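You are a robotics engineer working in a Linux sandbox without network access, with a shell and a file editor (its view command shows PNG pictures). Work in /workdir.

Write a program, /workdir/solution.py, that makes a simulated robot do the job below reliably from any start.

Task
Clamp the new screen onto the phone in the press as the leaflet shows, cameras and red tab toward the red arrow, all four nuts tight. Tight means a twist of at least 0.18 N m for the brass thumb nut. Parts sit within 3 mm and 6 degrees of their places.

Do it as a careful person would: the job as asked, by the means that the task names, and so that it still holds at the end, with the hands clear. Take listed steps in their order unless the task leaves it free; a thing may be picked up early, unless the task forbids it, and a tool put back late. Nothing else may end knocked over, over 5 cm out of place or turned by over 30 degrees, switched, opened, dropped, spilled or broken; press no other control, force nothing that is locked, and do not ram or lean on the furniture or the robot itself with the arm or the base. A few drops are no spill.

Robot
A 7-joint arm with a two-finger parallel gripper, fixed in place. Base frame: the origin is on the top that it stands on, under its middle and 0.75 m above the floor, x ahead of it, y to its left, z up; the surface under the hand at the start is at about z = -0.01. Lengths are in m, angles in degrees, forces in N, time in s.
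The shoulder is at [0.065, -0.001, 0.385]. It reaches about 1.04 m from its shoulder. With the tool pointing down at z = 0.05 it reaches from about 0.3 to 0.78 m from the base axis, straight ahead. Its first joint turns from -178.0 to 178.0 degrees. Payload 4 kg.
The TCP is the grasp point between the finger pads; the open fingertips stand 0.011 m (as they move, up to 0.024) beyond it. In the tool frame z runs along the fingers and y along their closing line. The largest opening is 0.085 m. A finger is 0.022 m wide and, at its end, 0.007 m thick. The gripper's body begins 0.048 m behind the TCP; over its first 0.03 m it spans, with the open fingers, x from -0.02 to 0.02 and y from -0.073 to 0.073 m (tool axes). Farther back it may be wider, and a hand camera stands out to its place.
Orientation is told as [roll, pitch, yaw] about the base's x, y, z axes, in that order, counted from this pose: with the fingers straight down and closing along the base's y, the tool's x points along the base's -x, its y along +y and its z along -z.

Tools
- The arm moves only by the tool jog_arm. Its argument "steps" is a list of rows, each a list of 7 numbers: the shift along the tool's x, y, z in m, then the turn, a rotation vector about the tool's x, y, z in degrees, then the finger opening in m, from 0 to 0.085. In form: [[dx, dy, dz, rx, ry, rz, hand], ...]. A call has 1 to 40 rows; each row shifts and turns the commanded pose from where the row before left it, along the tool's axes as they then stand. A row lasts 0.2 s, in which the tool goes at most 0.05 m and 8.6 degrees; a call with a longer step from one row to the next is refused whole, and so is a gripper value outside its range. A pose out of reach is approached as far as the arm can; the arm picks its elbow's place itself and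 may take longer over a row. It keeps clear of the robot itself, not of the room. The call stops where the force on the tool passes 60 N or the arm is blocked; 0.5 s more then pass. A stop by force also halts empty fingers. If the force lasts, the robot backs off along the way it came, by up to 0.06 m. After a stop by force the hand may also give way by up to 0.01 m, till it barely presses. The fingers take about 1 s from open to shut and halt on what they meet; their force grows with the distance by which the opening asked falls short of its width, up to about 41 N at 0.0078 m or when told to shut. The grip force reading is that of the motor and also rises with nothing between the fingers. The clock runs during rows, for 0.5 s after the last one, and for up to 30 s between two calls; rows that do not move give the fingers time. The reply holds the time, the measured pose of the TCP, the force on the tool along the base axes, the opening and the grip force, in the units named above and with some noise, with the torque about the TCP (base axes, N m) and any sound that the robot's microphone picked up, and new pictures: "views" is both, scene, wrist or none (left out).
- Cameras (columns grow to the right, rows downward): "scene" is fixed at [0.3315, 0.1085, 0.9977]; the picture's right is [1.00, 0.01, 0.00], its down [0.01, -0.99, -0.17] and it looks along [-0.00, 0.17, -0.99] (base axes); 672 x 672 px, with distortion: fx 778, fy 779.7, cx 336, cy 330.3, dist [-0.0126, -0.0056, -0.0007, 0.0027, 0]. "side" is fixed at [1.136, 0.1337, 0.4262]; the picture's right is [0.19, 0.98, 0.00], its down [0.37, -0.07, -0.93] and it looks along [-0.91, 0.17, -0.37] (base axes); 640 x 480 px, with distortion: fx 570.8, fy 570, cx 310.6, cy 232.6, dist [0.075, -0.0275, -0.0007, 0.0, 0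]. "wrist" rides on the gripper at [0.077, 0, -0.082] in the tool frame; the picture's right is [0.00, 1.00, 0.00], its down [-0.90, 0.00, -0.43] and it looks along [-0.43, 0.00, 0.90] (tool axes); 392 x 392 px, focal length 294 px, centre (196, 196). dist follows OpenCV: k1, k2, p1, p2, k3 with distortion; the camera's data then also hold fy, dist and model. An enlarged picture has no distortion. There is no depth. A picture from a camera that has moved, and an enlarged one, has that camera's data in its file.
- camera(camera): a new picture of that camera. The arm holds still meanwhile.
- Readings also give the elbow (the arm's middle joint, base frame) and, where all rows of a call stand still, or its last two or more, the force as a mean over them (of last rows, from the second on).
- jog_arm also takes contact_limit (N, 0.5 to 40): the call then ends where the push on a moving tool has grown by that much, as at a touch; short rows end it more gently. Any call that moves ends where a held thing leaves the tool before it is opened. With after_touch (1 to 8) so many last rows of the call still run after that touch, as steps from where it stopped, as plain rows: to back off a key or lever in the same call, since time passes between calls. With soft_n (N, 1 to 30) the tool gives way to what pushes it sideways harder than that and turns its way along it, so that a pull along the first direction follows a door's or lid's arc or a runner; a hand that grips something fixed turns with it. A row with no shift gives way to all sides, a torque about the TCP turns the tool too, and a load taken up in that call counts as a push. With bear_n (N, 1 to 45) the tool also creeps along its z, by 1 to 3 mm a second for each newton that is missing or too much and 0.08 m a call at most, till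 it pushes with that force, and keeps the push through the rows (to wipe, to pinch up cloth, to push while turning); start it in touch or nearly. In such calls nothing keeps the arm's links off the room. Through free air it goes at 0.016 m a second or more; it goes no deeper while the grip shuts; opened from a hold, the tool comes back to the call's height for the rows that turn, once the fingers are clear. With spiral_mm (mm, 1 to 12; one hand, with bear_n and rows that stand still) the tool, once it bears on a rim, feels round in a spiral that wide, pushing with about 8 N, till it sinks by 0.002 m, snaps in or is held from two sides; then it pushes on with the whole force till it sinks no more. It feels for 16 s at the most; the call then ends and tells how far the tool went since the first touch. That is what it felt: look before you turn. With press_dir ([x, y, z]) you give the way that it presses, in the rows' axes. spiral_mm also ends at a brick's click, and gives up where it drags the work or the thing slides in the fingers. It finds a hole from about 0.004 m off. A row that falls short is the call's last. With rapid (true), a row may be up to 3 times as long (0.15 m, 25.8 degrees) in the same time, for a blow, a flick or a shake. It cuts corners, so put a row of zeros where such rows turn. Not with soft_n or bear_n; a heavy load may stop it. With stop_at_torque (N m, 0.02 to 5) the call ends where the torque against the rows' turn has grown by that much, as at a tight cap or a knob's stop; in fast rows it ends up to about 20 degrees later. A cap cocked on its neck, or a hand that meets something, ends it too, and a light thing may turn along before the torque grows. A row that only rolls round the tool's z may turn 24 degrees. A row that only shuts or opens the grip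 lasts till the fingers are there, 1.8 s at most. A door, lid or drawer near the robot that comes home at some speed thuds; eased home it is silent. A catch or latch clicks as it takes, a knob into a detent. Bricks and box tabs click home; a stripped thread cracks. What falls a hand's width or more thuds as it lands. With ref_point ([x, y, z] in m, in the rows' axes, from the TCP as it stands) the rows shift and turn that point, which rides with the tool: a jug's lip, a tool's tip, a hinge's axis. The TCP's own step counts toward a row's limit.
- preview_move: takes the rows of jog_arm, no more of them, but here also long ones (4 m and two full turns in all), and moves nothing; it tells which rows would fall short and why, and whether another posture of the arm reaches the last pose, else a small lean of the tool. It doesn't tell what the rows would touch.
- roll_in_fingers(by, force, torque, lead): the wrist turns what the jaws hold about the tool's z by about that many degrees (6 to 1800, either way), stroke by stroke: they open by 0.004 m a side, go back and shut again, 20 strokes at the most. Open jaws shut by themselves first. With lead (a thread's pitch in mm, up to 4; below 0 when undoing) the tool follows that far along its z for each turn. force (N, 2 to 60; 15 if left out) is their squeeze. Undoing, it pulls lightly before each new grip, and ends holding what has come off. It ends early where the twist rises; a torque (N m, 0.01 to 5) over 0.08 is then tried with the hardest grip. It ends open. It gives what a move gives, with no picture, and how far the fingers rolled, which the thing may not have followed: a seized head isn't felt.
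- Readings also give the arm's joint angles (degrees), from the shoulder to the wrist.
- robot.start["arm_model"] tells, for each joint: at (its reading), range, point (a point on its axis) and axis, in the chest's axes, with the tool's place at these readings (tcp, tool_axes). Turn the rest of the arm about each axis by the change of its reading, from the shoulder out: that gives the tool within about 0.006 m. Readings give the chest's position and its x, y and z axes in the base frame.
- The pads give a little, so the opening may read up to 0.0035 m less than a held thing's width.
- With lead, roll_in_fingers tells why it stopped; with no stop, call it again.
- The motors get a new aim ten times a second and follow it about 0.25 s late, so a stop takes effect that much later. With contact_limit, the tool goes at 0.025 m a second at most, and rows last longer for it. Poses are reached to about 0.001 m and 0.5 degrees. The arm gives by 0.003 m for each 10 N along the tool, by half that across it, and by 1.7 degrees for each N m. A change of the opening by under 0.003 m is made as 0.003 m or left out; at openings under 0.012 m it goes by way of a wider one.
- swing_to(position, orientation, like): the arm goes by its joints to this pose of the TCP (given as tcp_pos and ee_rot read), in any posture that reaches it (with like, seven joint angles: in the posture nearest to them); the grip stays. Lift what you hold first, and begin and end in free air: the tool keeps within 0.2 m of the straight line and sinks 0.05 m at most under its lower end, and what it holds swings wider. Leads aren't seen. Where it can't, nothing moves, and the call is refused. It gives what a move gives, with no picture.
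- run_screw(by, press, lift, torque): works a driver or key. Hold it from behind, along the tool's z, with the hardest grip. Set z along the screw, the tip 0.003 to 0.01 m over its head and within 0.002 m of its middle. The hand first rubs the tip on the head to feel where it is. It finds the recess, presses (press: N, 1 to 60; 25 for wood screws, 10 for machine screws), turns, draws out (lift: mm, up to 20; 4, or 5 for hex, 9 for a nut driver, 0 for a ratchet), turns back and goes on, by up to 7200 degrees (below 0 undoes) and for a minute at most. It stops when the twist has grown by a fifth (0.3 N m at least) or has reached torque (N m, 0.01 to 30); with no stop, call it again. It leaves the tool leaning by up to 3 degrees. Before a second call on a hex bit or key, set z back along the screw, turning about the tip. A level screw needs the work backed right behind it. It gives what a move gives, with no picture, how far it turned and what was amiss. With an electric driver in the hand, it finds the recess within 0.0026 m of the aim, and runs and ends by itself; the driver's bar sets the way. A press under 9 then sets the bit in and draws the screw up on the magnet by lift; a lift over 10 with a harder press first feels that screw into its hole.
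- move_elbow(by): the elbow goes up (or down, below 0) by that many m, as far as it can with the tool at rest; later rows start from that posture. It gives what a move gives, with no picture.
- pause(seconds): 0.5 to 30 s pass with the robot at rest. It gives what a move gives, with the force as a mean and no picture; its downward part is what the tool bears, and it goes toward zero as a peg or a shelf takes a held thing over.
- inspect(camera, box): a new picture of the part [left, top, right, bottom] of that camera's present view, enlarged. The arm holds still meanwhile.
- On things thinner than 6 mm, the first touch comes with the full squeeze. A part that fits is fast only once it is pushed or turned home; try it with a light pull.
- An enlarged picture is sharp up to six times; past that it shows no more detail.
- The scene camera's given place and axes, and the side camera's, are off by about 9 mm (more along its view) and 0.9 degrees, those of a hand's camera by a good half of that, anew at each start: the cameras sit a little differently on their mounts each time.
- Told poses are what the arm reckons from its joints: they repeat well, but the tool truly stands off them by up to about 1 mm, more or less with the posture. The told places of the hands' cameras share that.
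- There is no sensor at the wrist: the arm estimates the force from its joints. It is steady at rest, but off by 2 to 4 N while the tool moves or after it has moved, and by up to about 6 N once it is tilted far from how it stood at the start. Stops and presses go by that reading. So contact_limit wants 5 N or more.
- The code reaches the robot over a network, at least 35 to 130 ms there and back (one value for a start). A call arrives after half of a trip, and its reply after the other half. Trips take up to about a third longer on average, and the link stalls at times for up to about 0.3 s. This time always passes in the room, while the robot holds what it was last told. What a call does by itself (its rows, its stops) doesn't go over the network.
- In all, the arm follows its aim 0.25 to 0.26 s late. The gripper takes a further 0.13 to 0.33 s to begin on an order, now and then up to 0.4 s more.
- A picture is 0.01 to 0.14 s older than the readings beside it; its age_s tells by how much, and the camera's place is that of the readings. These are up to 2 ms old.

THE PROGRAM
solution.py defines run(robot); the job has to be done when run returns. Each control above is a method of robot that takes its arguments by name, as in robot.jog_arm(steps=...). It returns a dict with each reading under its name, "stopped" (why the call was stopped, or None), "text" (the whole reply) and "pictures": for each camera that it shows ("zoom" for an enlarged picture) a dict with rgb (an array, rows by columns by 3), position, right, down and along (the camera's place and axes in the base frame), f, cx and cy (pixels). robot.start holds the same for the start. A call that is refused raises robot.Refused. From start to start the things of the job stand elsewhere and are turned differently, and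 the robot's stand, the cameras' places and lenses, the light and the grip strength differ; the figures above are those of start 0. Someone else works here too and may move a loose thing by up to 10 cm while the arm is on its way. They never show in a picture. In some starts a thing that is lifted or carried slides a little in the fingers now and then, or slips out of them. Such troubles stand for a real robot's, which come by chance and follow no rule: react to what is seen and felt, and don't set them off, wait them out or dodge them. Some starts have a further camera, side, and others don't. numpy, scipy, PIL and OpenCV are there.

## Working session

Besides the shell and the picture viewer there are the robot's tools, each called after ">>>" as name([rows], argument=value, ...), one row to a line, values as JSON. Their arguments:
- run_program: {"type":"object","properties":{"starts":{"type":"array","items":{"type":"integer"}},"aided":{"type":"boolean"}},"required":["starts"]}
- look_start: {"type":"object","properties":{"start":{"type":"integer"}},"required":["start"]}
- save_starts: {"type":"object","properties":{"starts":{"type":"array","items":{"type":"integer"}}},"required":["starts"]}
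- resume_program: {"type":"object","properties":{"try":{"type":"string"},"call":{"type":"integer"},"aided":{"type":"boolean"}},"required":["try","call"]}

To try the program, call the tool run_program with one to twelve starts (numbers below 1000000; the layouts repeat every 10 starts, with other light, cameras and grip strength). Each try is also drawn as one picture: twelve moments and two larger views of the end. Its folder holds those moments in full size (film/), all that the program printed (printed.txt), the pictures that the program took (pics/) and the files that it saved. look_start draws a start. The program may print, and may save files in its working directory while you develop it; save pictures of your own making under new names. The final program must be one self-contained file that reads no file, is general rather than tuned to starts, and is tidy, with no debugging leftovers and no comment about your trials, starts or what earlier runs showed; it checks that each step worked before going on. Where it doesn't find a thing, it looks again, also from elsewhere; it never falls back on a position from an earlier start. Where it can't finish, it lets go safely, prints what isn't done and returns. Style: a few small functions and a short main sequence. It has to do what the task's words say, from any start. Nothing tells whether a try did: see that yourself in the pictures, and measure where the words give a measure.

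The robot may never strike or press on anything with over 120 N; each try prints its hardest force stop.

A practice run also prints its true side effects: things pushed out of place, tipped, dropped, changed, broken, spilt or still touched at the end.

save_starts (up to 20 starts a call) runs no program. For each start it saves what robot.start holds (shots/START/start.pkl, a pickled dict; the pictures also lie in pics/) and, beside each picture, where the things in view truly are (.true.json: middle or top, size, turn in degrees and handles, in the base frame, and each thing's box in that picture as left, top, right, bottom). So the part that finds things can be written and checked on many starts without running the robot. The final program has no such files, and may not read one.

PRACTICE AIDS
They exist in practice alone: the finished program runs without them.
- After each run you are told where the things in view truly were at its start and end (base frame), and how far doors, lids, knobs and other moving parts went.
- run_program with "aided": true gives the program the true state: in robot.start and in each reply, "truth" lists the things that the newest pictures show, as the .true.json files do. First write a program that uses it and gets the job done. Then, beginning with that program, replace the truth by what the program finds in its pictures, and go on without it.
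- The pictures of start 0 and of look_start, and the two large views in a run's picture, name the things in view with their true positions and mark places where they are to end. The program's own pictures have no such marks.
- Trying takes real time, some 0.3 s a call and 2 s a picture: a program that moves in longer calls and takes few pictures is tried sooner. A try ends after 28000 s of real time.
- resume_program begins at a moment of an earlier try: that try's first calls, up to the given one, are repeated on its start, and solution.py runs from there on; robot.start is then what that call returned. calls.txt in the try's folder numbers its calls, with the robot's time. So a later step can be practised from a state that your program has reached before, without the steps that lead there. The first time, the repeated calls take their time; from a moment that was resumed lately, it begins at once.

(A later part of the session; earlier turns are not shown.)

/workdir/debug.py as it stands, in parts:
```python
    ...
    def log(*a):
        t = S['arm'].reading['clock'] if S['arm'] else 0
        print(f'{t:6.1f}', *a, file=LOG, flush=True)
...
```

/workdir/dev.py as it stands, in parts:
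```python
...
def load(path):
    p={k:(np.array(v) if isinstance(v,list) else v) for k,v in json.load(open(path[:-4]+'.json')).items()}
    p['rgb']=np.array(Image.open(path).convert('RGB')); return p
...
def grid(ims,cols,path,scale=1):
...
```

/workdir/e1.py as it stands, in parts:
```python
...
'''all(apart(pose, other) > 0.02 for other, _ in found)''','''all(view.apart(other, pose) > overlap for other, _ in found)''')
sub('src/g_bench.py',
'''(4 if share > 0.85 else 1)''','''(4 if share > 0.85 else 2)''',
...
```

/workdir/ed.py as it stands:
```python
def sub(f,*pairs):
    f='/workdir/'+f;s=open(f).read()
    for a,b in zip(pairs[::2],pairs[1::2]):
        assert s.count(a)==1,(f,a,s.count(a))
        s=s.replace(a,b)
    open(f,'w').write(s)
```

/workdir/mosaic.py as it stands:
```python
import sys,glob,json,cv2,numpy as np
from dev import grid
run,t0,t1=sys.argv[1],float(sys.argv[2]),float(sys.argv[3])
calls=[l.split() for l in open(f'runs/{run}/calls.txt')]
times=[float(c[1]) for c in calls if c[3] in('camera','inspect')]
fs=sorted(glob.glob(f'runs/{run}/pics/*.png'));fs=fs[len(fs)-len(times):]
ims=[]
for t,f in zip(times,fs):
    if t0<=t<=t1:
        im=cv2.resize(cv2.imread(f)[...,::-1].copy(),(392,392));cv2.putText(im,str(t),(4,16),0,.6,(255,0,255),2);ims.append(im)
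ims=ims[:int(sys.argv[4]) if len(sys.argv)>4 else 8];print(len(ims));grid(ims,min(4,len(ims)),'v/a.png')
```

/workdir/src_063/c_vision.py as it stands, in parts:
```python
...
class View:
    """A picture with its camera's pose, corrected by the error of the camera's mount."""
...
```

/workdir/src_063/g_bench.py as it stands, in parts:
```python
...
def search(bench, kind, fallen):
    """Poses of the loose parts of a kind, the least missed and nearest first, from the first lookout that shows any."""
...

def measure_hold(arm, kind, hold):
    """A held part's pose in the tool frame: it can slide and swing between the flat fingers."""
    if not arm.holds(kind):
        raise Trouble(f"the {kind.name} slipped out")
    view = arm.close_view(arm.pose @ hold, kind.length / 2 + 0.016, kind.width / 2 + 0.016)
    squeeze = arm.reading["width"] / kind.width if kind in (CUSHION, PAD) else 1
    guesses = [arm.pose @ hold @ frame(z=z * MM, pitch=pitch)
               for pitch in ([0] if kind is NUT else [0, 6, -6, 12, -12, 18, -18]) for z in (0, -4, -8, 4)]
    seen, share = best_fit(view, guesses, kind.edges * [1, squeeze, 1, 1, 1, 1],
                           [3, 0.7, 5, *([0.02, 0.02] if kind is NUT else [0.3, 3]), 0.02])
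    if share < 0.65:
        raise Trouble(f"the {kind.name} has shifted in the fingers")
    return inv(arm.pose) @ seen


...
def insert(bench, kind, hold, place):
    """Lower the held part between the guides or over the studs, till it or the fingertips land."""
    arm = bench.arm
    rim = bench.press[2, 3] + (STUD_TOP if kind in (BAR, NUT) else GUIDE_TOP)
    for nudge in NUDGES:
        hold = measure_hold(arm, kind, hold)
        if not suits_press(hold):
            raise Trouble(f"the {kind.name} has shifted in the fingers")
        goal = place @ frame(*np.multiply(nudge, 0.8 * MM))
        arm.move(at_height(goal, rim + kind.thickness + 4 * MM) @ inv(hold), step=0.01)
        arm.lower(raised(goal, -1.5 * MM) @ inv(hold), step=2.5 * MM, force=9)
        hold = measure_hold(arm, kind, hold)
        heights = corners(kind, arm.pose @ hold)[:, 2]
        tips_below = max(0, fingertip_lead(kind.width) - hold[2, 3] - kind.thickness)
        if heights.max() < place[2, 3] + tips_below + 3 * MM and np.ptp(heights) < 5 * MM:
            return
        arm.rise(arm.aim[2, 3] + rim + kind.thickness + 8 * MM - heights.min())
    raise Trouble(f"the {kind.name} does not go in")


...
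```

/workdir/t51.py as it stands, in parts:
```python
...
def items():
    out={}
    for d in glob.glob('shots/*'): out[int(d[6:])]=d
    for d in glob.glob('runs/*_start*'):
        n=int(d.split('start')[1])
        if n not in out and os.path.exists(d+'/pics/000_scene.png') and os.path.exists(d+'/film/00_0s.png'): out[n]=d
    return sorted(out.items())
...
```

```bash
cd /workdir && awk '$1>103.4 && $1<216' runs/065_start1017/log.txt | grep -v "no reach" | sed -e 's/  */ /g' -e 's/the force on the tool changed by as much as.*//' | cut -c1-175
```

```text
 112.7 mv (42.5,280.0,120.1 y161.45 t25.00) True [ 0.7 0. -0.3] [-0.2 0. -0.2] [ 92 45 -29 124 52 49 -3] [-0.1 0.5 1.1] 0.068 
 114.1 mv (42.5,280.0,45.4 y161.45 t25.00) True [-0.3 -1. -0.4] [ 0. -0.1 -0.1] [ 97 55 -22 123 63 41 -13] [ 0.9 -0.1 0. ] 0.068 
 114.1 fit 31 (94.5,264.1,2.7 y-18.59 t0.01) d [ 1.1 1.4 -0.4] [-0. -0. -0.] share 0.97
 115.3 mv (44.1,281.1,29.0 y161.41 t25.00) True [-0.1 -0.7 -0.8] [-0.1 -0. -0.2] [ 98 58 -20 123 65 40 -15] [ 0.1 0.3 -1.6] 0.068 
 116.9 mv L (44.1,281.1,12.5 y161.41 t25.00) True [ 0.2 -0.3 -0.9] [ 0.1 -0. 0.3] [ 98 60 -19 122 68 39 -18] [ 0.9 -1.1 -0.2] 0.068 
 117.7 mv (44.1,281.1,15.0 y161.41 t25.00) True [ 0.3 -0. -0.5] [ 0. -0. 0.3] [ 98 60 -19 122 67 39 -18] [-1. -1.4 -0.5] 0.068 
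 119.6 grip 0 0.0581 40.0
 120.5 mv (43.9,281.1,35.1 y161.32 t25.00) True [ 0.1 -0.2 -0.4] [0. 0.1 0.2] [ 97 57 -21 123 65 41 -15] [-0.8 -1.7 -1.1] 0.0581 
 121.5 mv (50.6,299.9,35.2 y161.25 t24.97) True [ 0. -0.1 -0.3] [ 0. -0. 0.1] [ 95 57 -22 120 64 42 -11] [ 0.6 -2.1 -1. ] 0.0581 
 121.5 PICKED new screen (101.4,282.4,23.1 y-18.86 t0.09) hold [-43.6 -0. 33.9] [ 39. -0. 175.7]
 121.5 fit 32 (101.9,281.3,22.7 y-18.71 t0.11) d [ 0.9 -0.9 -0.4] [-0. -0.1 0.1] share 0.90
 121.5 HOLD [-44.2 -0.9 34.7] [ 38.8 0. 175.6] at (101.9,281.3,22.7 y-18.71 t0.11)
 125.0 mv (50.5,299.9,120.1 y161.21 t24.98) True [-0.5 0.2 -0.4] [0. 0.1 0.1] [ 90 45 -29 121 52 51 0] [ 1.7 0.3 -1.7] 0.0581 
 126.0 mv (49.9,301.0,120.1 y160.95 t24.94) True [ 0. -0.1 0. ] [-0.1 -0.1 -0.1] [ 90 45 -29 121 52 51 0] [ 0.8 -1.1 -1.3] 0.0581 
 127.4 mv (49.9,301.0,50.9 y160.95 t24.94) True [-0.2 -0.2 0.5] [ 0. -0.1 -0.1] [ 94 55 -23 120 61 44 -9] [ 0.4 -1.2 -1.1] 0.0581 
 127.4 !! ASIDE
 127.4 !! carry_in the new screen could not be taken by its middle
 130.9 mv L (50.0,300.9,-9.9 y161.00 t24.96) False [-10.3 0.4 -23.4] [-0.1 -0. -0.1] [ 96 60 -20 119 66 41 -13] [-1.5 -2.5 0.6] 0.0581 stopped in row 14: 
 132.1 grip 0.0681 0.0687 0.1
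 134.0 mv (49.9,301.1,120.1 y161.03 t24.97) True [-0.2 -0.3 -0.1] [-0.1 0.1 -0.1] [ 90 45 -29 121 52 51 0] [ 0.4 -0.8 -1.7] 0.0687 
 134.0 !! NOT IN PLACE new screen False
 139.7 mv (81.9,300.7,296.1 y-0.01 t0.00) True [ 0.5 -0.3 0.1] [ 0. -0.1 0.1] [ 72 8 -14 120 2 51 -88] [-0.1 -1.4 -1. ] 0.0687 
 139.7 fit 33 (100.2,283.4,-0.4 y-18.56 t0.00) d [-0.8 -0.9 -3.5] [ 0. -0. -0.6] share 0.93
 139.7 fit 34 (99.9,283.1,1.0 y-18.67 t0.00) d [-0.2 -0.3 1.4] [ 0. 0. -0.1] share 0.98
 139.7 FOUND new screen (99.9,283.1,1.0 y-18.67 t0.00)
 146.7 mv (96.7,284.2,120.1 y161.33 t10.00) True [ 0.4 -0.8 0.3] [0.1 0.1 0.1] [ 73 37 -26 133 58 29 10] [ 0.3 -0.5 -1.7] 0.0687 
 148.1 mv (96.7,284.2,44.2 y161.33 t10.00) True [-0.3 0.3 0.5] [0.1 0.1 0.1] [ 86 49 -8 133 85 15 -16] [-0.2 -2.1 -0.9] 0.0687 
 148.1 fit 35 (100.4,283.6,2.6 y-18.78 t0.00) d [ 0.3 0.6 -0.5] [-0. -0. -0.1] share 0.88
 149.4 mv (97.2,284.7,27.7 y161.22 t10.00) True [-0. -0.3 0.1] [0.1 0.1 0. ] [ 86 52 -7 133 95 15 -26] [ 0. -1.7 -0.1] 0.0687 
 151.0 mv L (97.2,284.7,11.1 y161.22 t10.00) True [-0.1 0.1 -0. ] [0. 0.2 0. ] [ 85 55 -9 132 103 17 -34] [-0.1 -1.2 3. ] 0.0687 
 151.8 mv (97.2,284.7,13.7 y161.22 t10.00) True [-0.1 0.1 0.3] [0. 0.2 0. ] [ 85 55 -8 132 102 16 -33] [-0.3 -2.6 -0.2] 0.0687 
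 153.9 grip 0 0.0581 40.0
 153.9 PICKED new screen (100.5,283.8,3.0 y-18.68 t0.22) hold [-1.4 -0. 11.5] [ 15.7 -0. 179.3]
 155.1 mv (97.3,284.7,61.2 y161.21 t9.94) True [0.8 0.2 0.4] [-0.1 0.1 -0.1] [ 85 46 -9 133 76 16 -7] [ 0. -0.6 -1.6] 0.0581 
 156.9 mv (211.5,349.8,61.2 y179.99 t10.00) True [-0. -0.3 0.1] [-0.2 -0. 0.4] [ 62 48 -16 122 72 22 35] [ 1.6 -1.4 -0.3] 0.0581 
 158.5 mv (341.5,349.7,61.2 y179.99 t10.00) True [-0.5 0.4 -0.3] [ 0.2 -0.1 -0.2] [ 41 51 -22 111 64 28 64] [-1. -1.8 0.1] 0.0581 
 158.5 fit 36 (345.1,349.5,49.7 y0.17 t0.54) d [-0.3 -0.5 -0.9] [-0. -0.4 -0. ] share 0.82
 158.5 HOLD [-1. -0.5 12.3] [ -15.1 0. -179.4] at (345.1,349.5,49.7 y0.17 t0.54)
 160.9 mv (341.8,350.3,51.1 y179.99 t9.60) True [0.4 0.7 0.1] [-0.1 0.1 -0.2] [ 41 52 -21 111 65 27 63] [ 0.6 -1.6 -0.1] 0.0581 
 163.2 mv L (341.8,350.3,31.6 y179.99 t9.60) False [-0.7 0.1 -3.4] [-0.1 0.1 -0.2] [ 43 54 -19 111 68 24 61] [ 0.3 -3.3 7.5] 0.0581 
 163.2 fit 37 (345.4,349.6,23.6 y0.23 t0.28) d [ 0.5 -0.3 0.4] [-0. 0.2 0. ] share 0.63
 163.2 !! measure_hold the new screen has shifted in the fingers
 163.2 !! insert the new screen has shifted in the fingers
 163.2 fit 38 (345.1,349.6,23.6 y0.27 t0.23) d [-0.1 -0.8 -0.4] [-0. -0.3 0.1] share 0.66
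 163.2 HOLD [-1.2 -0.8 11.9] [ 15.2 0. 179.3] at (345.1,349.6,23.6 y0.27 t0.23)
 169.2 mv (341.8,350.3,120.1 y179.99 t9.60) True [ 0.1 0.2 -0.8] [-0.1 0.1 -0.2] [ 36 45 -30 111 55 35 74] [-0.7 -1.7 -1.7] 0.0581 
 173.0 mv (118.7,348.9,120.1 y161.58 t9.71) True [ 0.2 -0.3 0.3] [ 0.2 -0.1 0.1] [ 84 37 -5 121 29 26 45] [-0.3 -2.8 -0.5] 0.0581 
 174.6 mv (118.7,348.9,29.7 y161.58 t9.71) True [0.1 0.8 0.9] [ 0.2 -0.1 -0. ] [ 90 51 3 121 34 12 38] [ 0.8 -1.9 -0.3] 0.0581 
 174.6 !! ASIDE
 174.6 !! carry_in the new screen has shifted in the fingers
 176.1 mv L (118.9,349.2,-9.9 y161.59 t9.73) False [ -6.2 -0.2 -33.2] [ 0.1 -0.1 -0. ] [ 91 52 3 121 34 11 38] [-0.5 -2.4 0.6] 0.0581 stopped in row 4: 
 177.3 grip 0.0681 0.0687 0.0
 178.9 mv (119.0,349.1,120.1 y161.59 t9.75) True [ 0.5 0. -1. ] [-0. 0.1 -0. ] [ 83 37 -6 121 30 27 44] [-1.1 -1.2 -2.1] 0.0687 
 178.9 !! NOT IN PLACE new screen False
 184.7 mv (150.4,349.3,296.1 y-0.01 t0.00) True [-0.5 -0.2 0.3] [0.1 0. 0.4] [ 86 14 14 112 -4 53 -70] [-1.6 -1.3 -2.4] 0.0687 
 184.7 fit 39 (120.5,348.5,3.6 y-18.72 t0.00) d [ 0.3 -0.1 0.5] [ 0. 0. -0.7] share 0.75
 184.7 fit 40 (120.5,348.5,3.6 y-18.71 t0.00) d [0.3 0.1 0.5] [0. 0. 2.3] share 0.75
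 184.7 fit 41 (120.5,348.5,3.6 y-18.71 t0.00) d [ 0.3 -0.2 0.5] [ 0. 0. -3.7] share 0.76
 184.7 fit 42 (120.5,348.5,3.6 y-18.71 t0.00) d [0.3 0.2 0.4] [0. 0. 5.3] share 0.76
 184.7 fit 43 (120.5,348.5,3.6 y-18.70 t0.00) d [ 0.3 -0.3 0.5] [ 0. 0. -6.7] share 0.76
 184.7 fit 44 (120.5,348.5,3.6 y-18.72 t0.00) d [0.3 2.3 0.5] [0. 0. 8.3] share 0.76
 184.7 fit 45 (120.5,348.5,3.6 y-18.71 t0.00) d [ 0.2 -4.4 0.5] [ 0. 0. -9.7] share 0.76
 184.7 fit 46 (120.5,348.5,3.6 y-18.72 t0.00) d [0.2 6.4 0.5] [ 0. 0. 11.3] share 0.76
 184.7 fit 47 (121.4,348.1,7.9 y-18.52 t0.01) d [ 1. -0.1 4.4] [0. 0. 0.2] share 0.98
 184.7 FOUND new screen (121.4,348.1,7.9 y-18.52 t0.00)
 188.2 mv (121.4,348.1,120.1 y-18.52 t0.00) True [ 0.6 0.3 -0.3] [-0.3 0.1 -0.3] [ 85 36 8 124 -13 20 -85] [-0.5 -2.1 -0.2] 0.0687 
 189.6 mv (121.4,348.1,42.6 y-18.52 t0.00) True [ 0.2 -0.1 0.3] [-0.3 0.1 0.2] [ 82 48 3 124 -16 7 -82] [ 0.7 -2.4 1. ] 0.0687 
 189.6 fit 48 (121.8,348.3,9.5 y-18.48 t0.01) d [0.3 0.3 6.4] [-0. 0. 0.] share 0.95
 191.3 mv (121.5,348.1,120.1 y-18.58 t0.09) True [-0.2 0.4 0.1] [ 0.1 -0. 0.1] [ 86 35 8 124 -14 20 -84] [ 0. -2.2 0.2] 0.0687 
 192.3 mv (121.8,348.3,120.1 y-18.48 t0.00) True [-0. -0.7 -0.1] [ 0. -0. 0.2] [ 86 36 8 124 -14 20 -84] [ 0.8 -1.5 0.4] 0.0687 
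 193.9 mv (121.8,348.3,53.5 y-18.48 t0.00) True [-0.2 -0.3 0.3] [ 0. -0. 0.2] [ 82 46 3 124 -17 9 -81] [-1.7 -2.4 -0.8] 0.0687 
 193.9 fit 49 (122.0,348.2,9.6 y-18.47 t0.00) d [0.2 0. 0. ] [-0. 0. 0.] share 0.96
 195.1 mv (122.0,348.2,37.6 y-18.47 t0.00) True [-0.4 -0.3 0.5] [ 0. -0. -0.3] [ 81 49 2 124 -17 6 -81] [ 0.2 -1.9 0.3] 0.0687 
 196.7 mv L (122.0,348.2,21.0 y-18.47 t0.00) True [ 0.4 -0.3 0.5] [-0.1 0. -0.3] [ 80 52 1 123 -17 4 -80] [ 0.7 -1.9 -1. ] 0.0687 
 197.5 mv (122.0,348.2,23.6 y-18.47 t0.00) True [ 0.1 -0.5 0.4] [ 0. -0. -0.3] [ 81 51 1 124 -17 4 -80] [ 1. -1.9 -1.9] 0.0687 
 200.0 grip 0 0.0581 40.3
 200.0 PICKED new screen (122.1,348.3,9.4 y-18.20 t0.00) hold [-0.1 -0. 14. ] [0. 0. 0.]
 201.2 mv (122.1,348.3,64.1 y-18.39 t0.00) True [-0.4 0.9 -0.1] [ 0. -0. -0.2] [ 83 44 4 125 -17 10 -81] [-0.9 -1.3 -1. ] 0.0581 
 202.6 mv (215.0,349.8,64.1 y-0.01 t0.00) True [0.5 0.6 0.5] [0.3 0. 0.2] [ 66 45 1 119 -4 14 -61] [-0.4 -2.4 -0.5] 0.0581 
 204.2 mv (345.0,349.7,64.1 y-0.01 t0.00) True [ 0.7 0. -0.1] [-0.1 0.3 0.2] [ 49 49 -1 105 3 24 -54] [ 0.8 -2.9 -2.2] 0.0581 
 204.2 fit 50 (345.3,349.2,50.4 y-0.43 t0.17) d [-0.4 -0.5 0.2] [ 0. 0.4 -0.2] share 0.88
 204.2 HOLD [-0.5 0.5 13.8] [ 0. -0.4 0.2] at (345.3,349.2,50.4 y-0.43 t0.17)
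 206.9 mv (345.3,350.2,52.9 y0.22 t0.44) True [ 0.1 0.1 -0.4] [ 0. -0.1 -0.1] [ 49 50 -1 105 3 23 -53] [-0.2 -2.6 -0.9] 0.0581 
 209.1 mv L (345.3,350.2,33.4 y0.22 t0.44) True [0.4 0. 0.5] [ 0. -0.1 -0.1] [ 50 53 -1 105 3 21 -53] [ 0.4 -1.7 0.3] 0.0581 
 209.1 fit 51 (344.7,349.6,19.0 y-0.00 t0.26) d [-0.5 -0.1 -0.1] [ 0. -0.4 -0.1] share 0.81
 209.1 HOLD [-1.1 0.6 13.9] [ 0. -0. 0.3] at (344.7,349.6,19.0 y-0.00 t0.26)
 209.1 INSERTED new screen
 211.8 grip 0.0681 0.0687 0.1
 213.4 mv (345.3,350.2,120.1 y0.22 t0.44) True [ 0.2 -0.1 -0.3] [0.2 0.1 0. ] [ 49 42 -1 105 2 31 -53] [ 0.6 -1.7 0.4] 0.0687 
 214.5 mv (344.9,349.7,120.1 y0.21 t0.00) True [0. 0.2 0.6] [ 0. -0. -0.1] [ 49 42 -2 105 2 32 -52] [ 1.1 -0.2 -0.7] 0.0687 
 214.5 fit 52 (346.1,348.5,22.2 y-0.08 t0.00) d [ 1.2 -1.2 1. ] [-0. -0. -0.1] share 0.42
 214.5 fit 53 (345.4,350.0,13.4 y-0.07 t0.58) d [ 0.5 0.3 -7.8] [ 0.3 0.5 -0.1] share 0.89
 214.5 !! NOT IN PLACE new screen [ 0.5 0.3 -7.8] [ 0. 0. -0.1]
```

```bash
cd /workdir && python3 mosaic.py 065_start1017 128 200 16
```

```text
10
```

View /workdir/v/a.png

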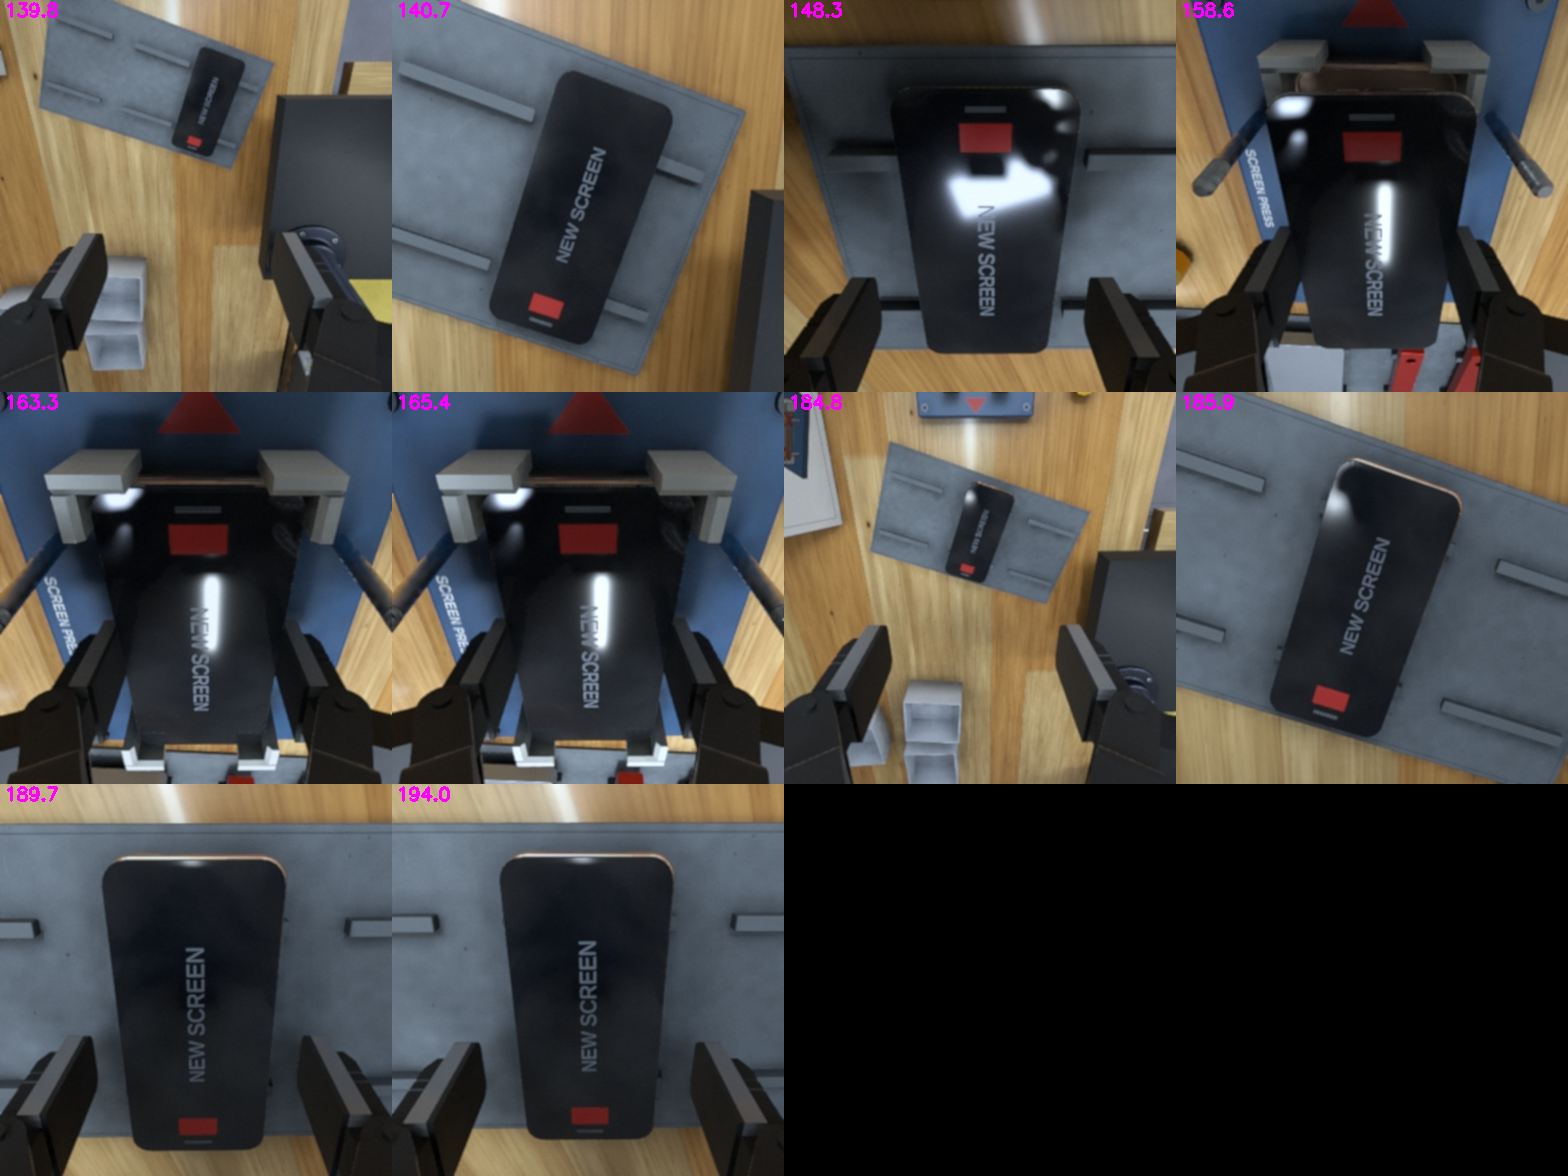

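```bash
cd /workdir && python3 - <<'E'
import glob,re,collections,numpy as np
D=collections.defaultdict(list)
for run in ('025','029','041','048','056','063','065'):
  for d in sorted(glob.glob(f'runs/{run}_start*')):
    L=open(d+'/log.txt').read().splitlines();kind=None;low=False;share=None
    for l in L:
        m=re.search(r'PICKED (.*?) \(',l)
        if m: kind=m[1];low=False
        if ' mv L' in l: low=True
        elif ' mv ' in l: low=False
        m=re.search(r'share ([\d.]+)',l)
        if m: share=float(m[1])
        if ' HOLD' in l or '!! measure_hold' in l and 'shifted' in l: D[kind,'landed' if low else 'above'].append((share,d[5:]))
        if ' INPLACE' in l: D[kind,'inplace'].append((share,d[5:]))
for k,v in sorted(D.items()):
    v.sort();print(k,len(v),'median',v[len(v)//2][0],[(a,b.replace('_start','/')) for a,b in v[:5]])
E
python3 mosaic.py 065_start1002 214 300 16
```

```text
('black cushion', 'above') 87 median 0.84 [(0.68, '056/79'), (0.75, '048/62'), (0.76, '056/78'), (0.79, '029/31'), (0.79, '041/52')]
('black cushion', 'inplace') 71 median 0.93 [(0.88, '048/60'), (0.88, '065/1017'), (0.89, '041/55'), (0.9, '056/81'), (0.91, '029/34')]
('black cushion', 'landed') 88 median 0.79 [(0.63, '041/55'), (0.64, '041/55'), (0.68, '029/38'), (0.7, '025/28'), (0.7, '048/68')]
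('clamp bar', 'above') 174 median 0.87 [(0.73, '065/1002'), (0.74, '025/24'), (0.74, '025/28'), (0.74, '041/50'), (0.74, '063/85')]
('clamp bar', 'inplace') 139 median 0.88 [(0.82, '025/26'), (0.82, '065/1002'), (0.83, '025/24'), (0.83, '041/56'), (0.83, '063/88')]
('clamp bar', 'landed') 172 median 0.88 [(0.76, '048/68'), (0.78, '029/39'), (0.78, '056/72'), (0.79, '029/32'), (0.79, '029/39')]
('new screen', 'above') 102 median 0.88 [(0.76, '065/1000'), (0.77, '063/87'), (0.81, '041/57'), (0.82, '025/25'), (0.82, '029/36')]
('new screen', 'inplace') 70 median 0.93 [(0.81, '063/87'), (0.82, '048/67'), (0.82, '065/1005'), (0.83, '041/57'), (0.86, '065/1007')]
('new screen', 'landed') 88 median 0.82 [(0.63, '065/1017'), (0.64, '025/29'), (0.66, '063/87'), (0.66, '065/1017'), (0.7, '025/29')]
('orange pad', 'above') 70 median 0.9 [(0.81, '029/38'), (0.84, '048/68'), (0.84, '056/78'), (0.84, '065/1008'), (0.86, '025/28')]
('orange pad', 'inplace') 70 median 0.95 [(0.89, '056/80'), (0.9, '048/60'), (0.9, '048/63'), (0.9, '056/76'), (0.9, '065/1000')]
('orange pad', 'landed') 70 median 0.88 [(0.8, '063/91'), (0.81, '041/59'), (0.81, '063/85'), (0.82, '029/33'), (0.82, '048/61')]
('phone', 'above') 81 median 1.0 [(1.0, '025/24'), (1.0, '025/25'), (1.0, '025/26'), (1.0, '025/27'), (1.0, '025/28')]
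('phone', 'inplace') 71 median 1.0 [(0.97, '065/1017'), (1.0, '025/24'), (1.0, '025/25'), (1.0, '025/26'), (1.0, '025/27')]
('phone', 'landed') 81 median 1.0 [(1.0, '025/24'), (1.0, '025/25'), (1.0, '025/26'), (1.0, '025/27'), (1.0, '025/28')]
('pressure plate', 'above') 70 median 0.95 [(0.85, '025/28'), (0.85, '065/1008'), (0.87, '041/50'), (0.87, '041/58'), (0.88, '048/60')]
('pressure plate', 'inplace') 70 median 0.95 [(0.85, '048/61'), (0.85, '056/79'), (0.87, '041/51'), (0.87, '048/66'), (0.88, '029/35')]
('pressure plate', 'landed') 70 median 0.94 [(0.84, '025/29'), (0.86, '041/52'), (0.86, '048/69'), (0.87, '029/39'), (0.88, '056/71')]
('thumb nut', 'above') 238 median 0.89 [(0.72, '025/25'), (0.74, '048/63'), (0.75, '048/69'), (0.75, '056/72'), (0.76, '029/31')]
('thumb nut', 'inplace') 464 median 0.99 [(0.93, '056/71'), (0.93, '056/81'), (0.94, '029/34'), (0.94, '041/55'), (0.94, '048/61')]
('thumb nut', 'landed') 238 median 0.9 [(0.76, '029/31'), (0.78, '029/34'), (0.78, '041/55'), (0.78, '048/61'), (0.78, '048/61')]
14
```

View /workdir/v/a.png

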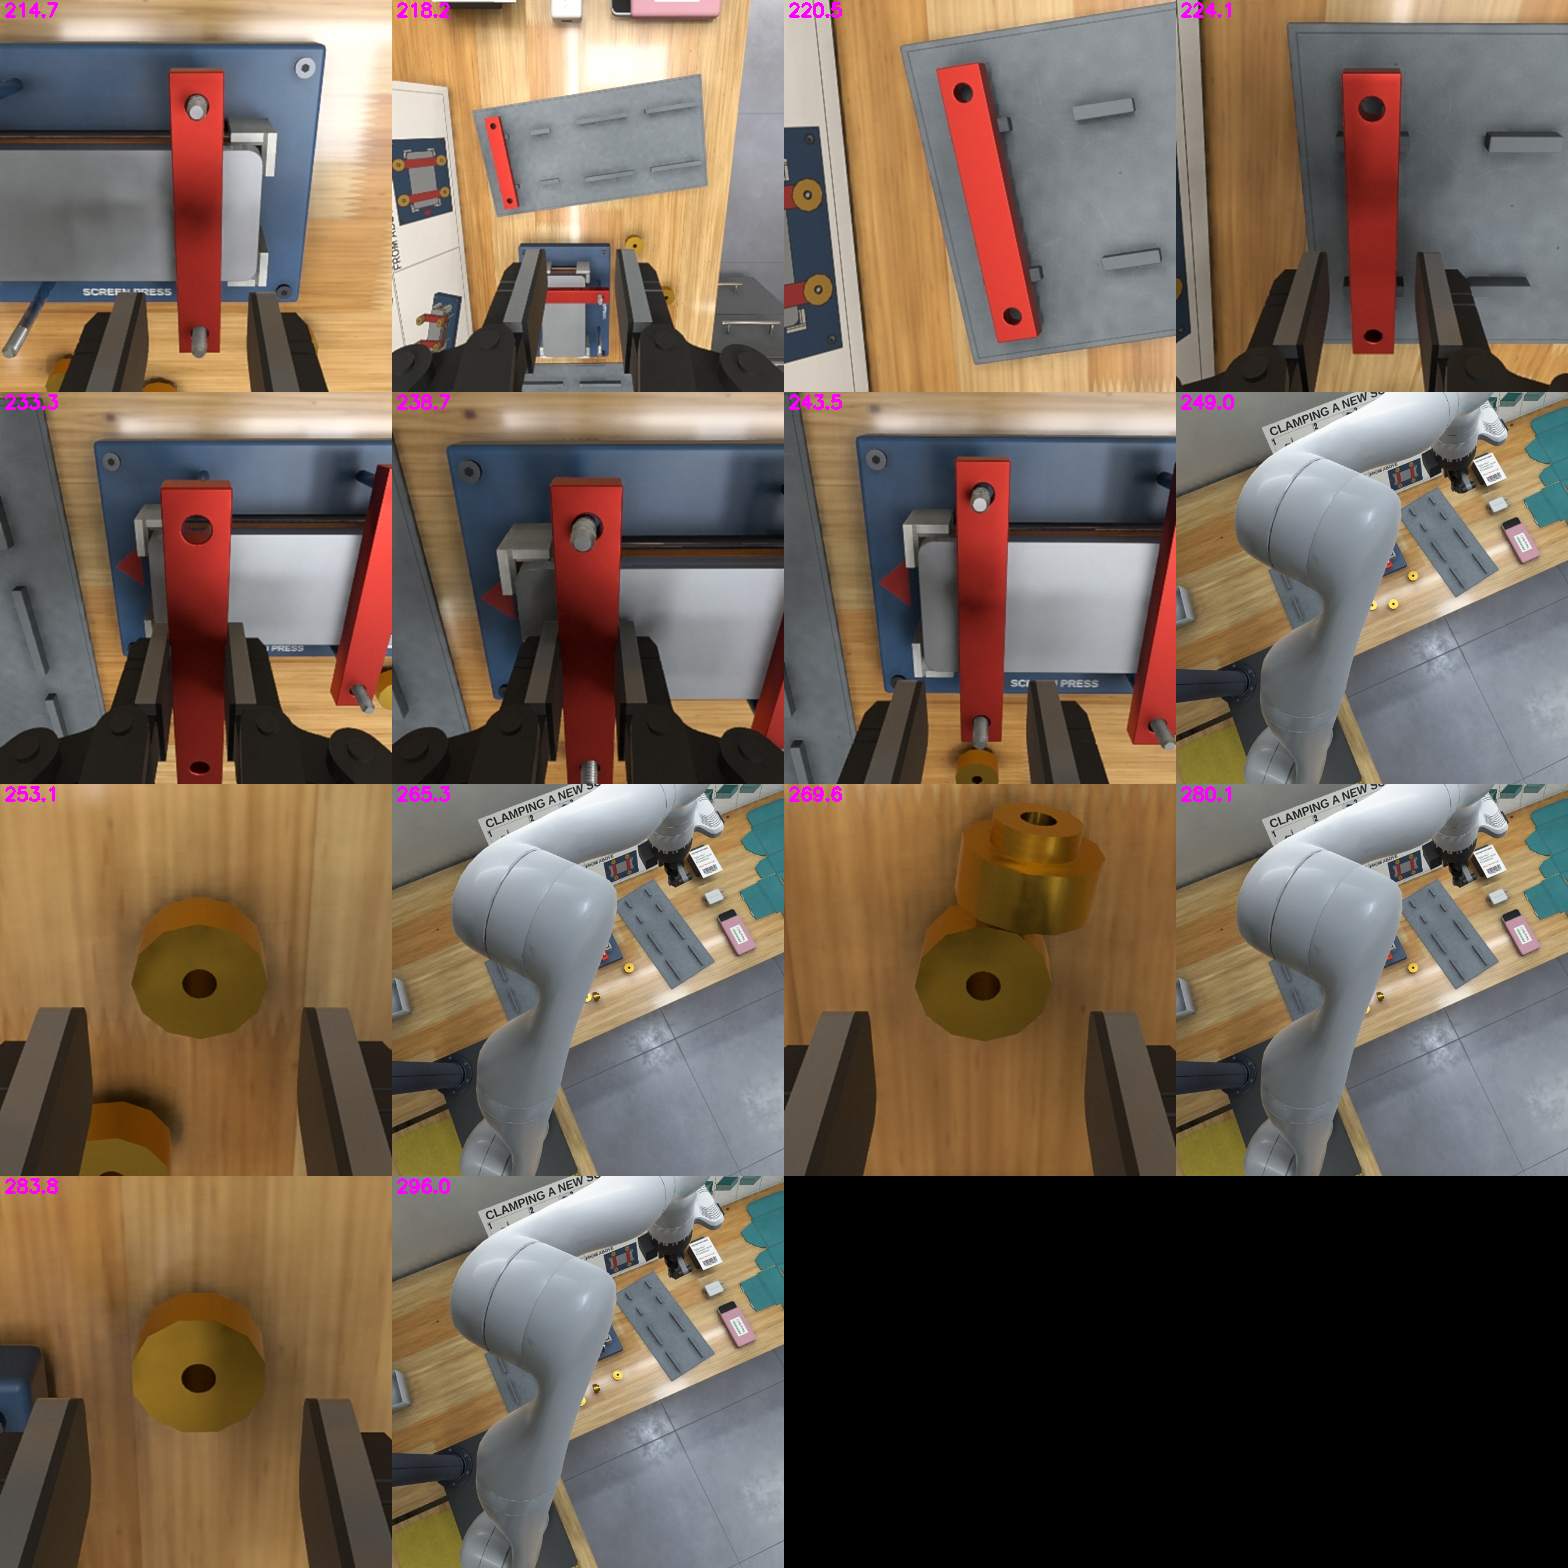

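```bash
cd /workdir && python3 - <<'E'
import glob,json
for f in sorted(glob.glob('runs/065_start1002/pics/*'))[-6:]: print(f)
import re
for l in open('runs/065_start1002/log.txt'):
    t=float(l.split()[0])
    m=re.search(r'\] \[ *(\S+) +(\S+) +(\S+) *\] 0\.0',l)
    if t>244 and m and max(abs(float(x)) for x in m.groups())>4.5: print(re.sub(' +',' ',l)[:170].rstrip())
    if 'LANDED' in l: print(l)
E
python3 mosaic.py 065_start1002 340 440 40 >/dev/null; python3 - <<'E'
import cv2
im=cv2.imread('/workdir/v/a.png');cv2.imwrite('/workdir/v/a.png',cv2.resize(im[:392*4],None,fx=.8,fy=.8,interpolation=cv2.INTER_AREA))
E
```

```text
runs/065_start1002/pics/388_zoom.json
runs/065_start1002/pics/388_zoom.png
runs/065_start1002/pics/393_zoom.json
runs/065_start1002/pics/393_zoom.png
runs/065_start1002/pics/399_zoom.json
runs/065_start1002/pics/399_zoom.png
 365.1 LANDED [([-155, 100, -8], 180), ([-71, -144, -8], 180), ([46, -120, -8], 180), ([-20, -130, -4], 90)]
```

View /workdir/v/a.png

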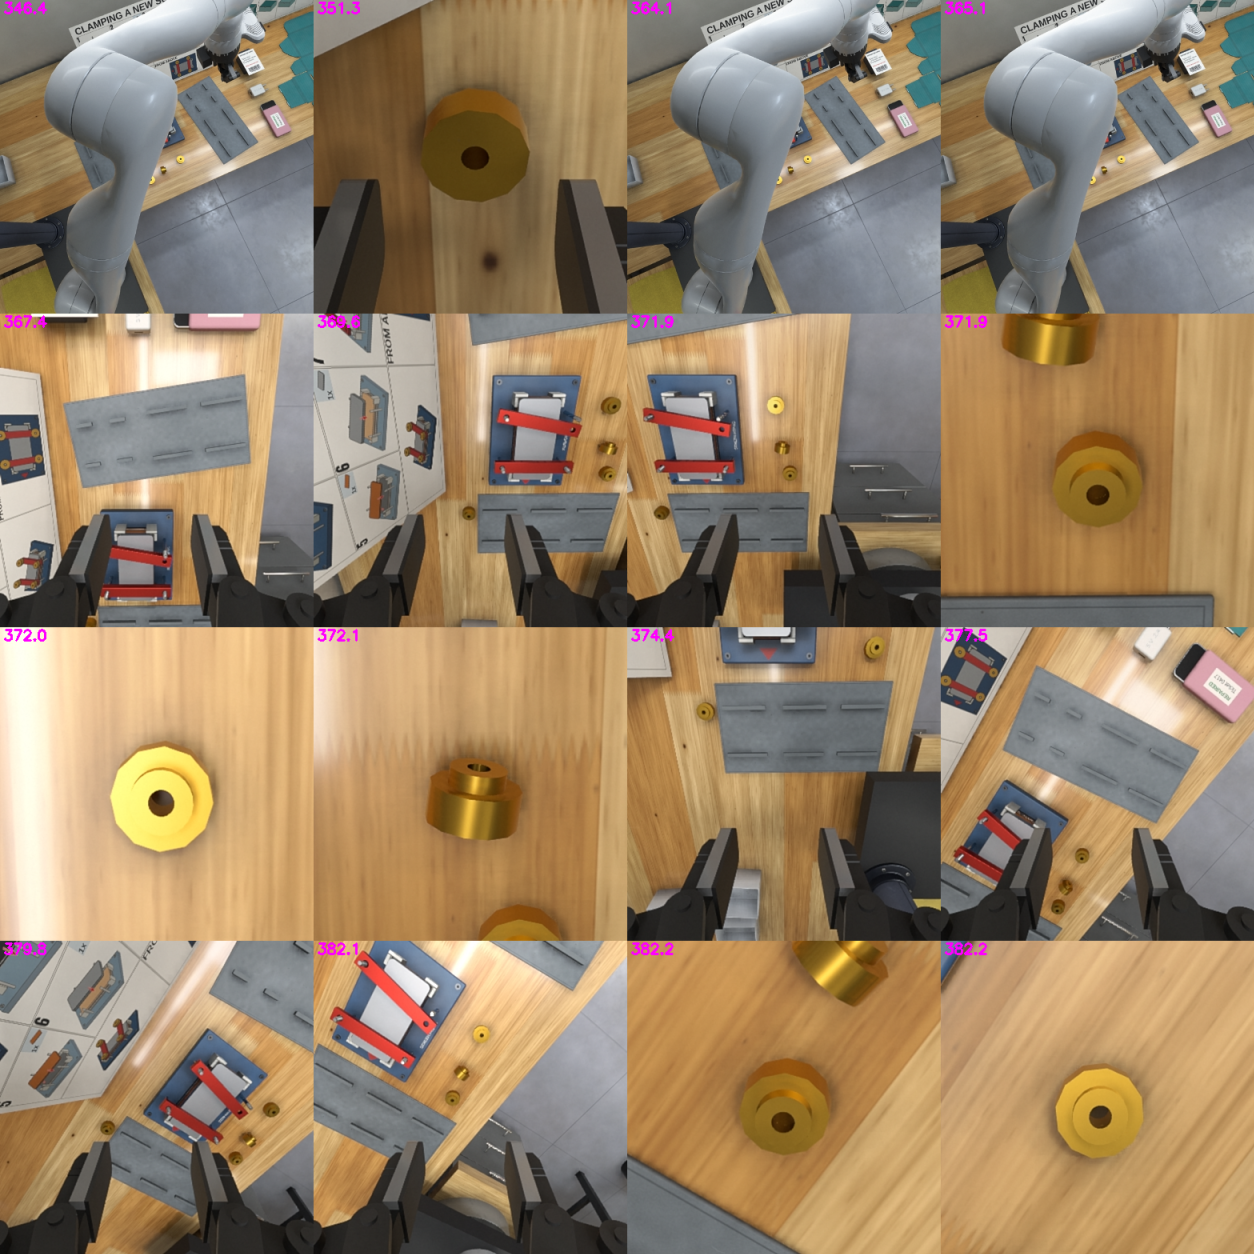

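```bash
cd /workdir && awk '$1>296 && $1<346' runs/065_start1002/log.txt | grep -E "PICKED|mv " | sed -e 's/  */ /g' | cut -c1-60 | head -24; for f in runs/0[2-6]*/log.txt; do grep -B1 "!! measure_hold.*shifted" $f | grep -o "share.*" | sed "s|^|$f |"; done | awk '{print $1, $3}' | sed -e 's|runs/||' -e 's|/log.txt||' | tr '\n' ';'
```

```text
 299.6 mv (172.0,506.0,119.9 y-0.03 t0.00) True [-0.3 -0.1 0
 301.1 mv (172.0,506.0,50.0 y-0.03 t0.00) True [0.1 0.2 0.8]
 302.2 mv (171.7,505.8,34.0 y-0.03 t0.00) True [ 0.3 -0. 0.5
 303.7 mv L (171.7,505.8,15.2 y-0.03 t0.00) True [ 0.6 0.4 -
 304.5 mv (171.7,505.8,16.0 y-0.03 t0.00) True [ 1. -0.7 -0.
 305.9 PICKED thumb nut (171.7,505.4,6.5 y-0.10 t0.00) hold 
 309.0 mv (172.4,505.7,200.0 y-0.10 t0.10) True [-0.5 -0.3 0
 312.4 mv (535.9,349.1,296.2 y-0.03 t12.00) True [-0. -1. -0
 315.9 mv (172.0,501.0,119.9 y-0.03 t0.00) True [-0.7 -0.3 0
 317.3 mv (172.0,501.0,50.0 y-0.03 t0.00) True [-0. -0.7 -0.
 318.4 mv (172.5,500.1,33.8 y-0.03 t0.00) True [-0.9 -0.4 -0
 319.9 mv L (172.5,500.1,15.0 y-0.03 t0.00) True [-0.3 -0.7 
 320.7 mv (172.5,500.1,15.8 y-0.03 t0.00) True [ 0. -0.8 0.2
 322.1 PICKED thumb nut (172.5,500.8,5.5 y0.00 t0.32) hold [
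 323.2 mv (172.5,500.3,71.6 y-0.02 t0.09) True [-0.9 0.2 -0.
 326.8 mv (222.9,498.9,200.0 y-0.00 t0.40) True [-0.3 0.4 -1
 329.7 mv (535.9,349.1,296.2 y-0.03 t12.00) True [-0.2 0.6 -
 333.2 mv (181.0,503.0,119.9 y-0.03 t0.00) True [-0.2 -0.1 1
 334.6 mv (181.0,503.0,50.0 y-0.03 t0.00) True [0.5 0.4 0.3]
 335.6 mv (181.7,501.5,34.0 y-0.03 t0.00) True [0.3 0.7 0.2]
 337.2 mv L (181.7,501.5,15.2 y-0.03 t0.00) True [0.3 0.1 0.
 338.0 mv (181.7,501.5,16.0 y-0.03 t0.00) True [0.3 0.1 0. ]
 339.3 PICKED thumb nut (181.7,501.6,6.0 y0.10 t0.36) hold [
 343.0 mv (181.7,500.7,200.0 y0.10 t0.22) True [-0.3 -0.3 0.
025_start29 0.64;041_start55 0.63;041_start55 0.64;065_start1017 0.63;
```

```bash
cd /workdir && awk '$1>246 && $1<296' runs/065_start1002/log.txt | grep -E "PICKED|mv " | sed -e 's/  */ /g' | cut -c1-50 | tail -12; awk '$2>288 && $2<293' runs/065_start1002/calls.txt; tail -3 runs/065_start1005/log.txt | cut -c1-150; grep LANDED runs/065*/log.txt | cut -c10-200
```

```text
 277.4 mv (300.3,226.2,200.0 y0.20 t0.22) True [ 0
 280.0 mv (535.9,349.1,296.2 y-0.03 t12.00) True [
 282.3 mv (436.0,253.0,119.9 y-0.03 t0.00) True [-
 283.7 mv (436.0,253.0,50.0 y-0.03 t0.00) True [ 0
 284.8 mv (435.5,252.1,34.0 y-0.03 t0.00) True [0.
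 286.3 mv L (435.5,252.1,15.2 y-0.03 t0.00) True [
 287.1 mv (435.5,252.1,16.0 y-0.03 t0.00) True [ 0
 288.5 PICKED thumb nut (435.5,251.9,5.8 y-0.10 t0
 289.4 mv (435.5,252.1,46.9 y-0.05 t0.06) True [-0
 293.2 mv (397.2,265.4,200.0 y-1.30 t1.30) False [
 293.9 mv (397.2,265.4,200.0 y-1.30 t1.30) True [-
 295.9 mv (535.9,349.1,296.2 y-0.03 t12.00) True [
232 288.5 s jog_arm
233 289.4 s jog_arm
234 291.0 s jog_arm
 407.0    mv   (360.4,-377.0,306.0 y-10.01 t0.00) True [-0.1  0.3  0.3] [ 0.1 -0.  -0.1] [-56  28  -7  87   4  63  38] [1.3 1.6 1.4] 0.0405 
 409.3    mv   (289.7,-150.7,306.0 y-10.01 t0.00) True [-0.6  0.2  0.6] [ 0.  -0.  -0.1] [-45   3 -12 123   1  52  22] [0.5 2.2 0.4] 0.0405 
 409.3 END
start1000/log.txt: 408.0 LANDED [([-53, 117, -7], 180), ([47, 136, -7], 0), ([-2, -132, -7], 180), ([34, -97, -7], 0)]
start1001/log.txt: 319.2 LANDED [([-15, -122, -4], 90), ([-48, -213, -8], 180), ([-62, 151, -1], 137), ([100, 133, -8], 180)]
start1002/log.txt: 365.1 LANDED [([-155, 100, -8], 180), ([-71, -144, -8], 180), ([46, -120, -8], 180), ([-20, -130, -4], 90)]
start1003/log.txt: 410.4 LANDED [([-89, -99, -4], 90), ([11, 119, -8], 0), ([21, -115, -8], 0), ([-7, -141, -8], 180)]
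start1004/log.txt: 375.9 LANDED [([13, -126, -8], 180), ([40, 124, -8], 0), ([-9, 135, -8], 180), ([-31, -169, -8], 0)]
start1005/log.txt: 390.2 LANDED []
start1006/log.txt: 356.8 LANDED [([-253, 276, -744], 90), ([90, 96, -8], 180), ([-8, -139, -4], 90), ([29, -152, -8], 180)]
start1007/log.txt: 426.5 LANDED [([51, -92, -8], 180), ([8, -78, -8], 180), ([42, -153, -8], 180), ([19, -185, -4], 90)]
start1008/log.txt: 315.2 LANDED [([-75, -102, -4], 90), ([-35, 143, -8], 180), ([-7, 142, -8], 180), ([-5, -91, -8], 180)]
start1009/log.txt: 336.1 LANDED [([8, 106, -3], 90), ([3, -95, -3], 90), ([21, -97, -3], 90), ([-30, -126, -7], 180)]
start1010/log.txt: 337.1 LANDED [([-77, 129, -4], 90), ([43, 141, -4], 90), ([22, -133, -8], 180), ([11, -83, -8], 180)]
```

```bash
cd /workdir && python3 - <<'E'
from ed import sub
sub('src/g_bench.py',
'def measure_hold(arm, kind, hold):','def measure_hold(arm, kind, hold, least_share=0.55):',
'    if share < 0.65:\n','    if share < least_share:\n',
'''force=9)
        hold = measure_hold(arm, kind, hold)
''','''force=9)
        hold = measure_hold(arm, kind, hold, least_share=0)     # down here the guides hide much of it
''')
E
cat > nd.py <<'E'
from lib import *
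import pickle,glob
def mk(d):
    v=View.__new__(View);v.rgb=d['rgb'].astype(np.float32);v.pose=d['pose'];v.lens=d['lens'];return v
DATA={}
for f in sorted(glob.glob('/workdir/runs/065_start*/nuts.pkl')):
    d=pickle.load(open(f,'rb'))
    if d['nuts']: DATA[f.split('start')[1][:4]]=d
E
cat > t60.py <<'E'
from nd import *
from dev import grid
ims=[]
for s,d in DATA.items():
    for z in d['zoom']+d['hover']:
        n=d['nuts'][z['k']]
        if n['tilt'] not in (0,180) and n['centre'][2]>-0.1:
            rgb=z['rgb'].astype(np.float32)
            b=(rgb[...,1]-rgb[...,2])/(rgb[...,1]+rgb[...,2]+10)
            ims.append(np.hstack([cv2.resize(z['rgb'],(130,130),interpolation=cv2.INTER_AREA),np.dstack([cv2.resize(np.uint8(b.clip(0,1)*255),(130,130),interpolation=cv2.INTER_AREA)]*3)]))
print(len(ims));grid(ims[:54],6,'v/a.png')
E
python3 t60.py
```

```text
48
```

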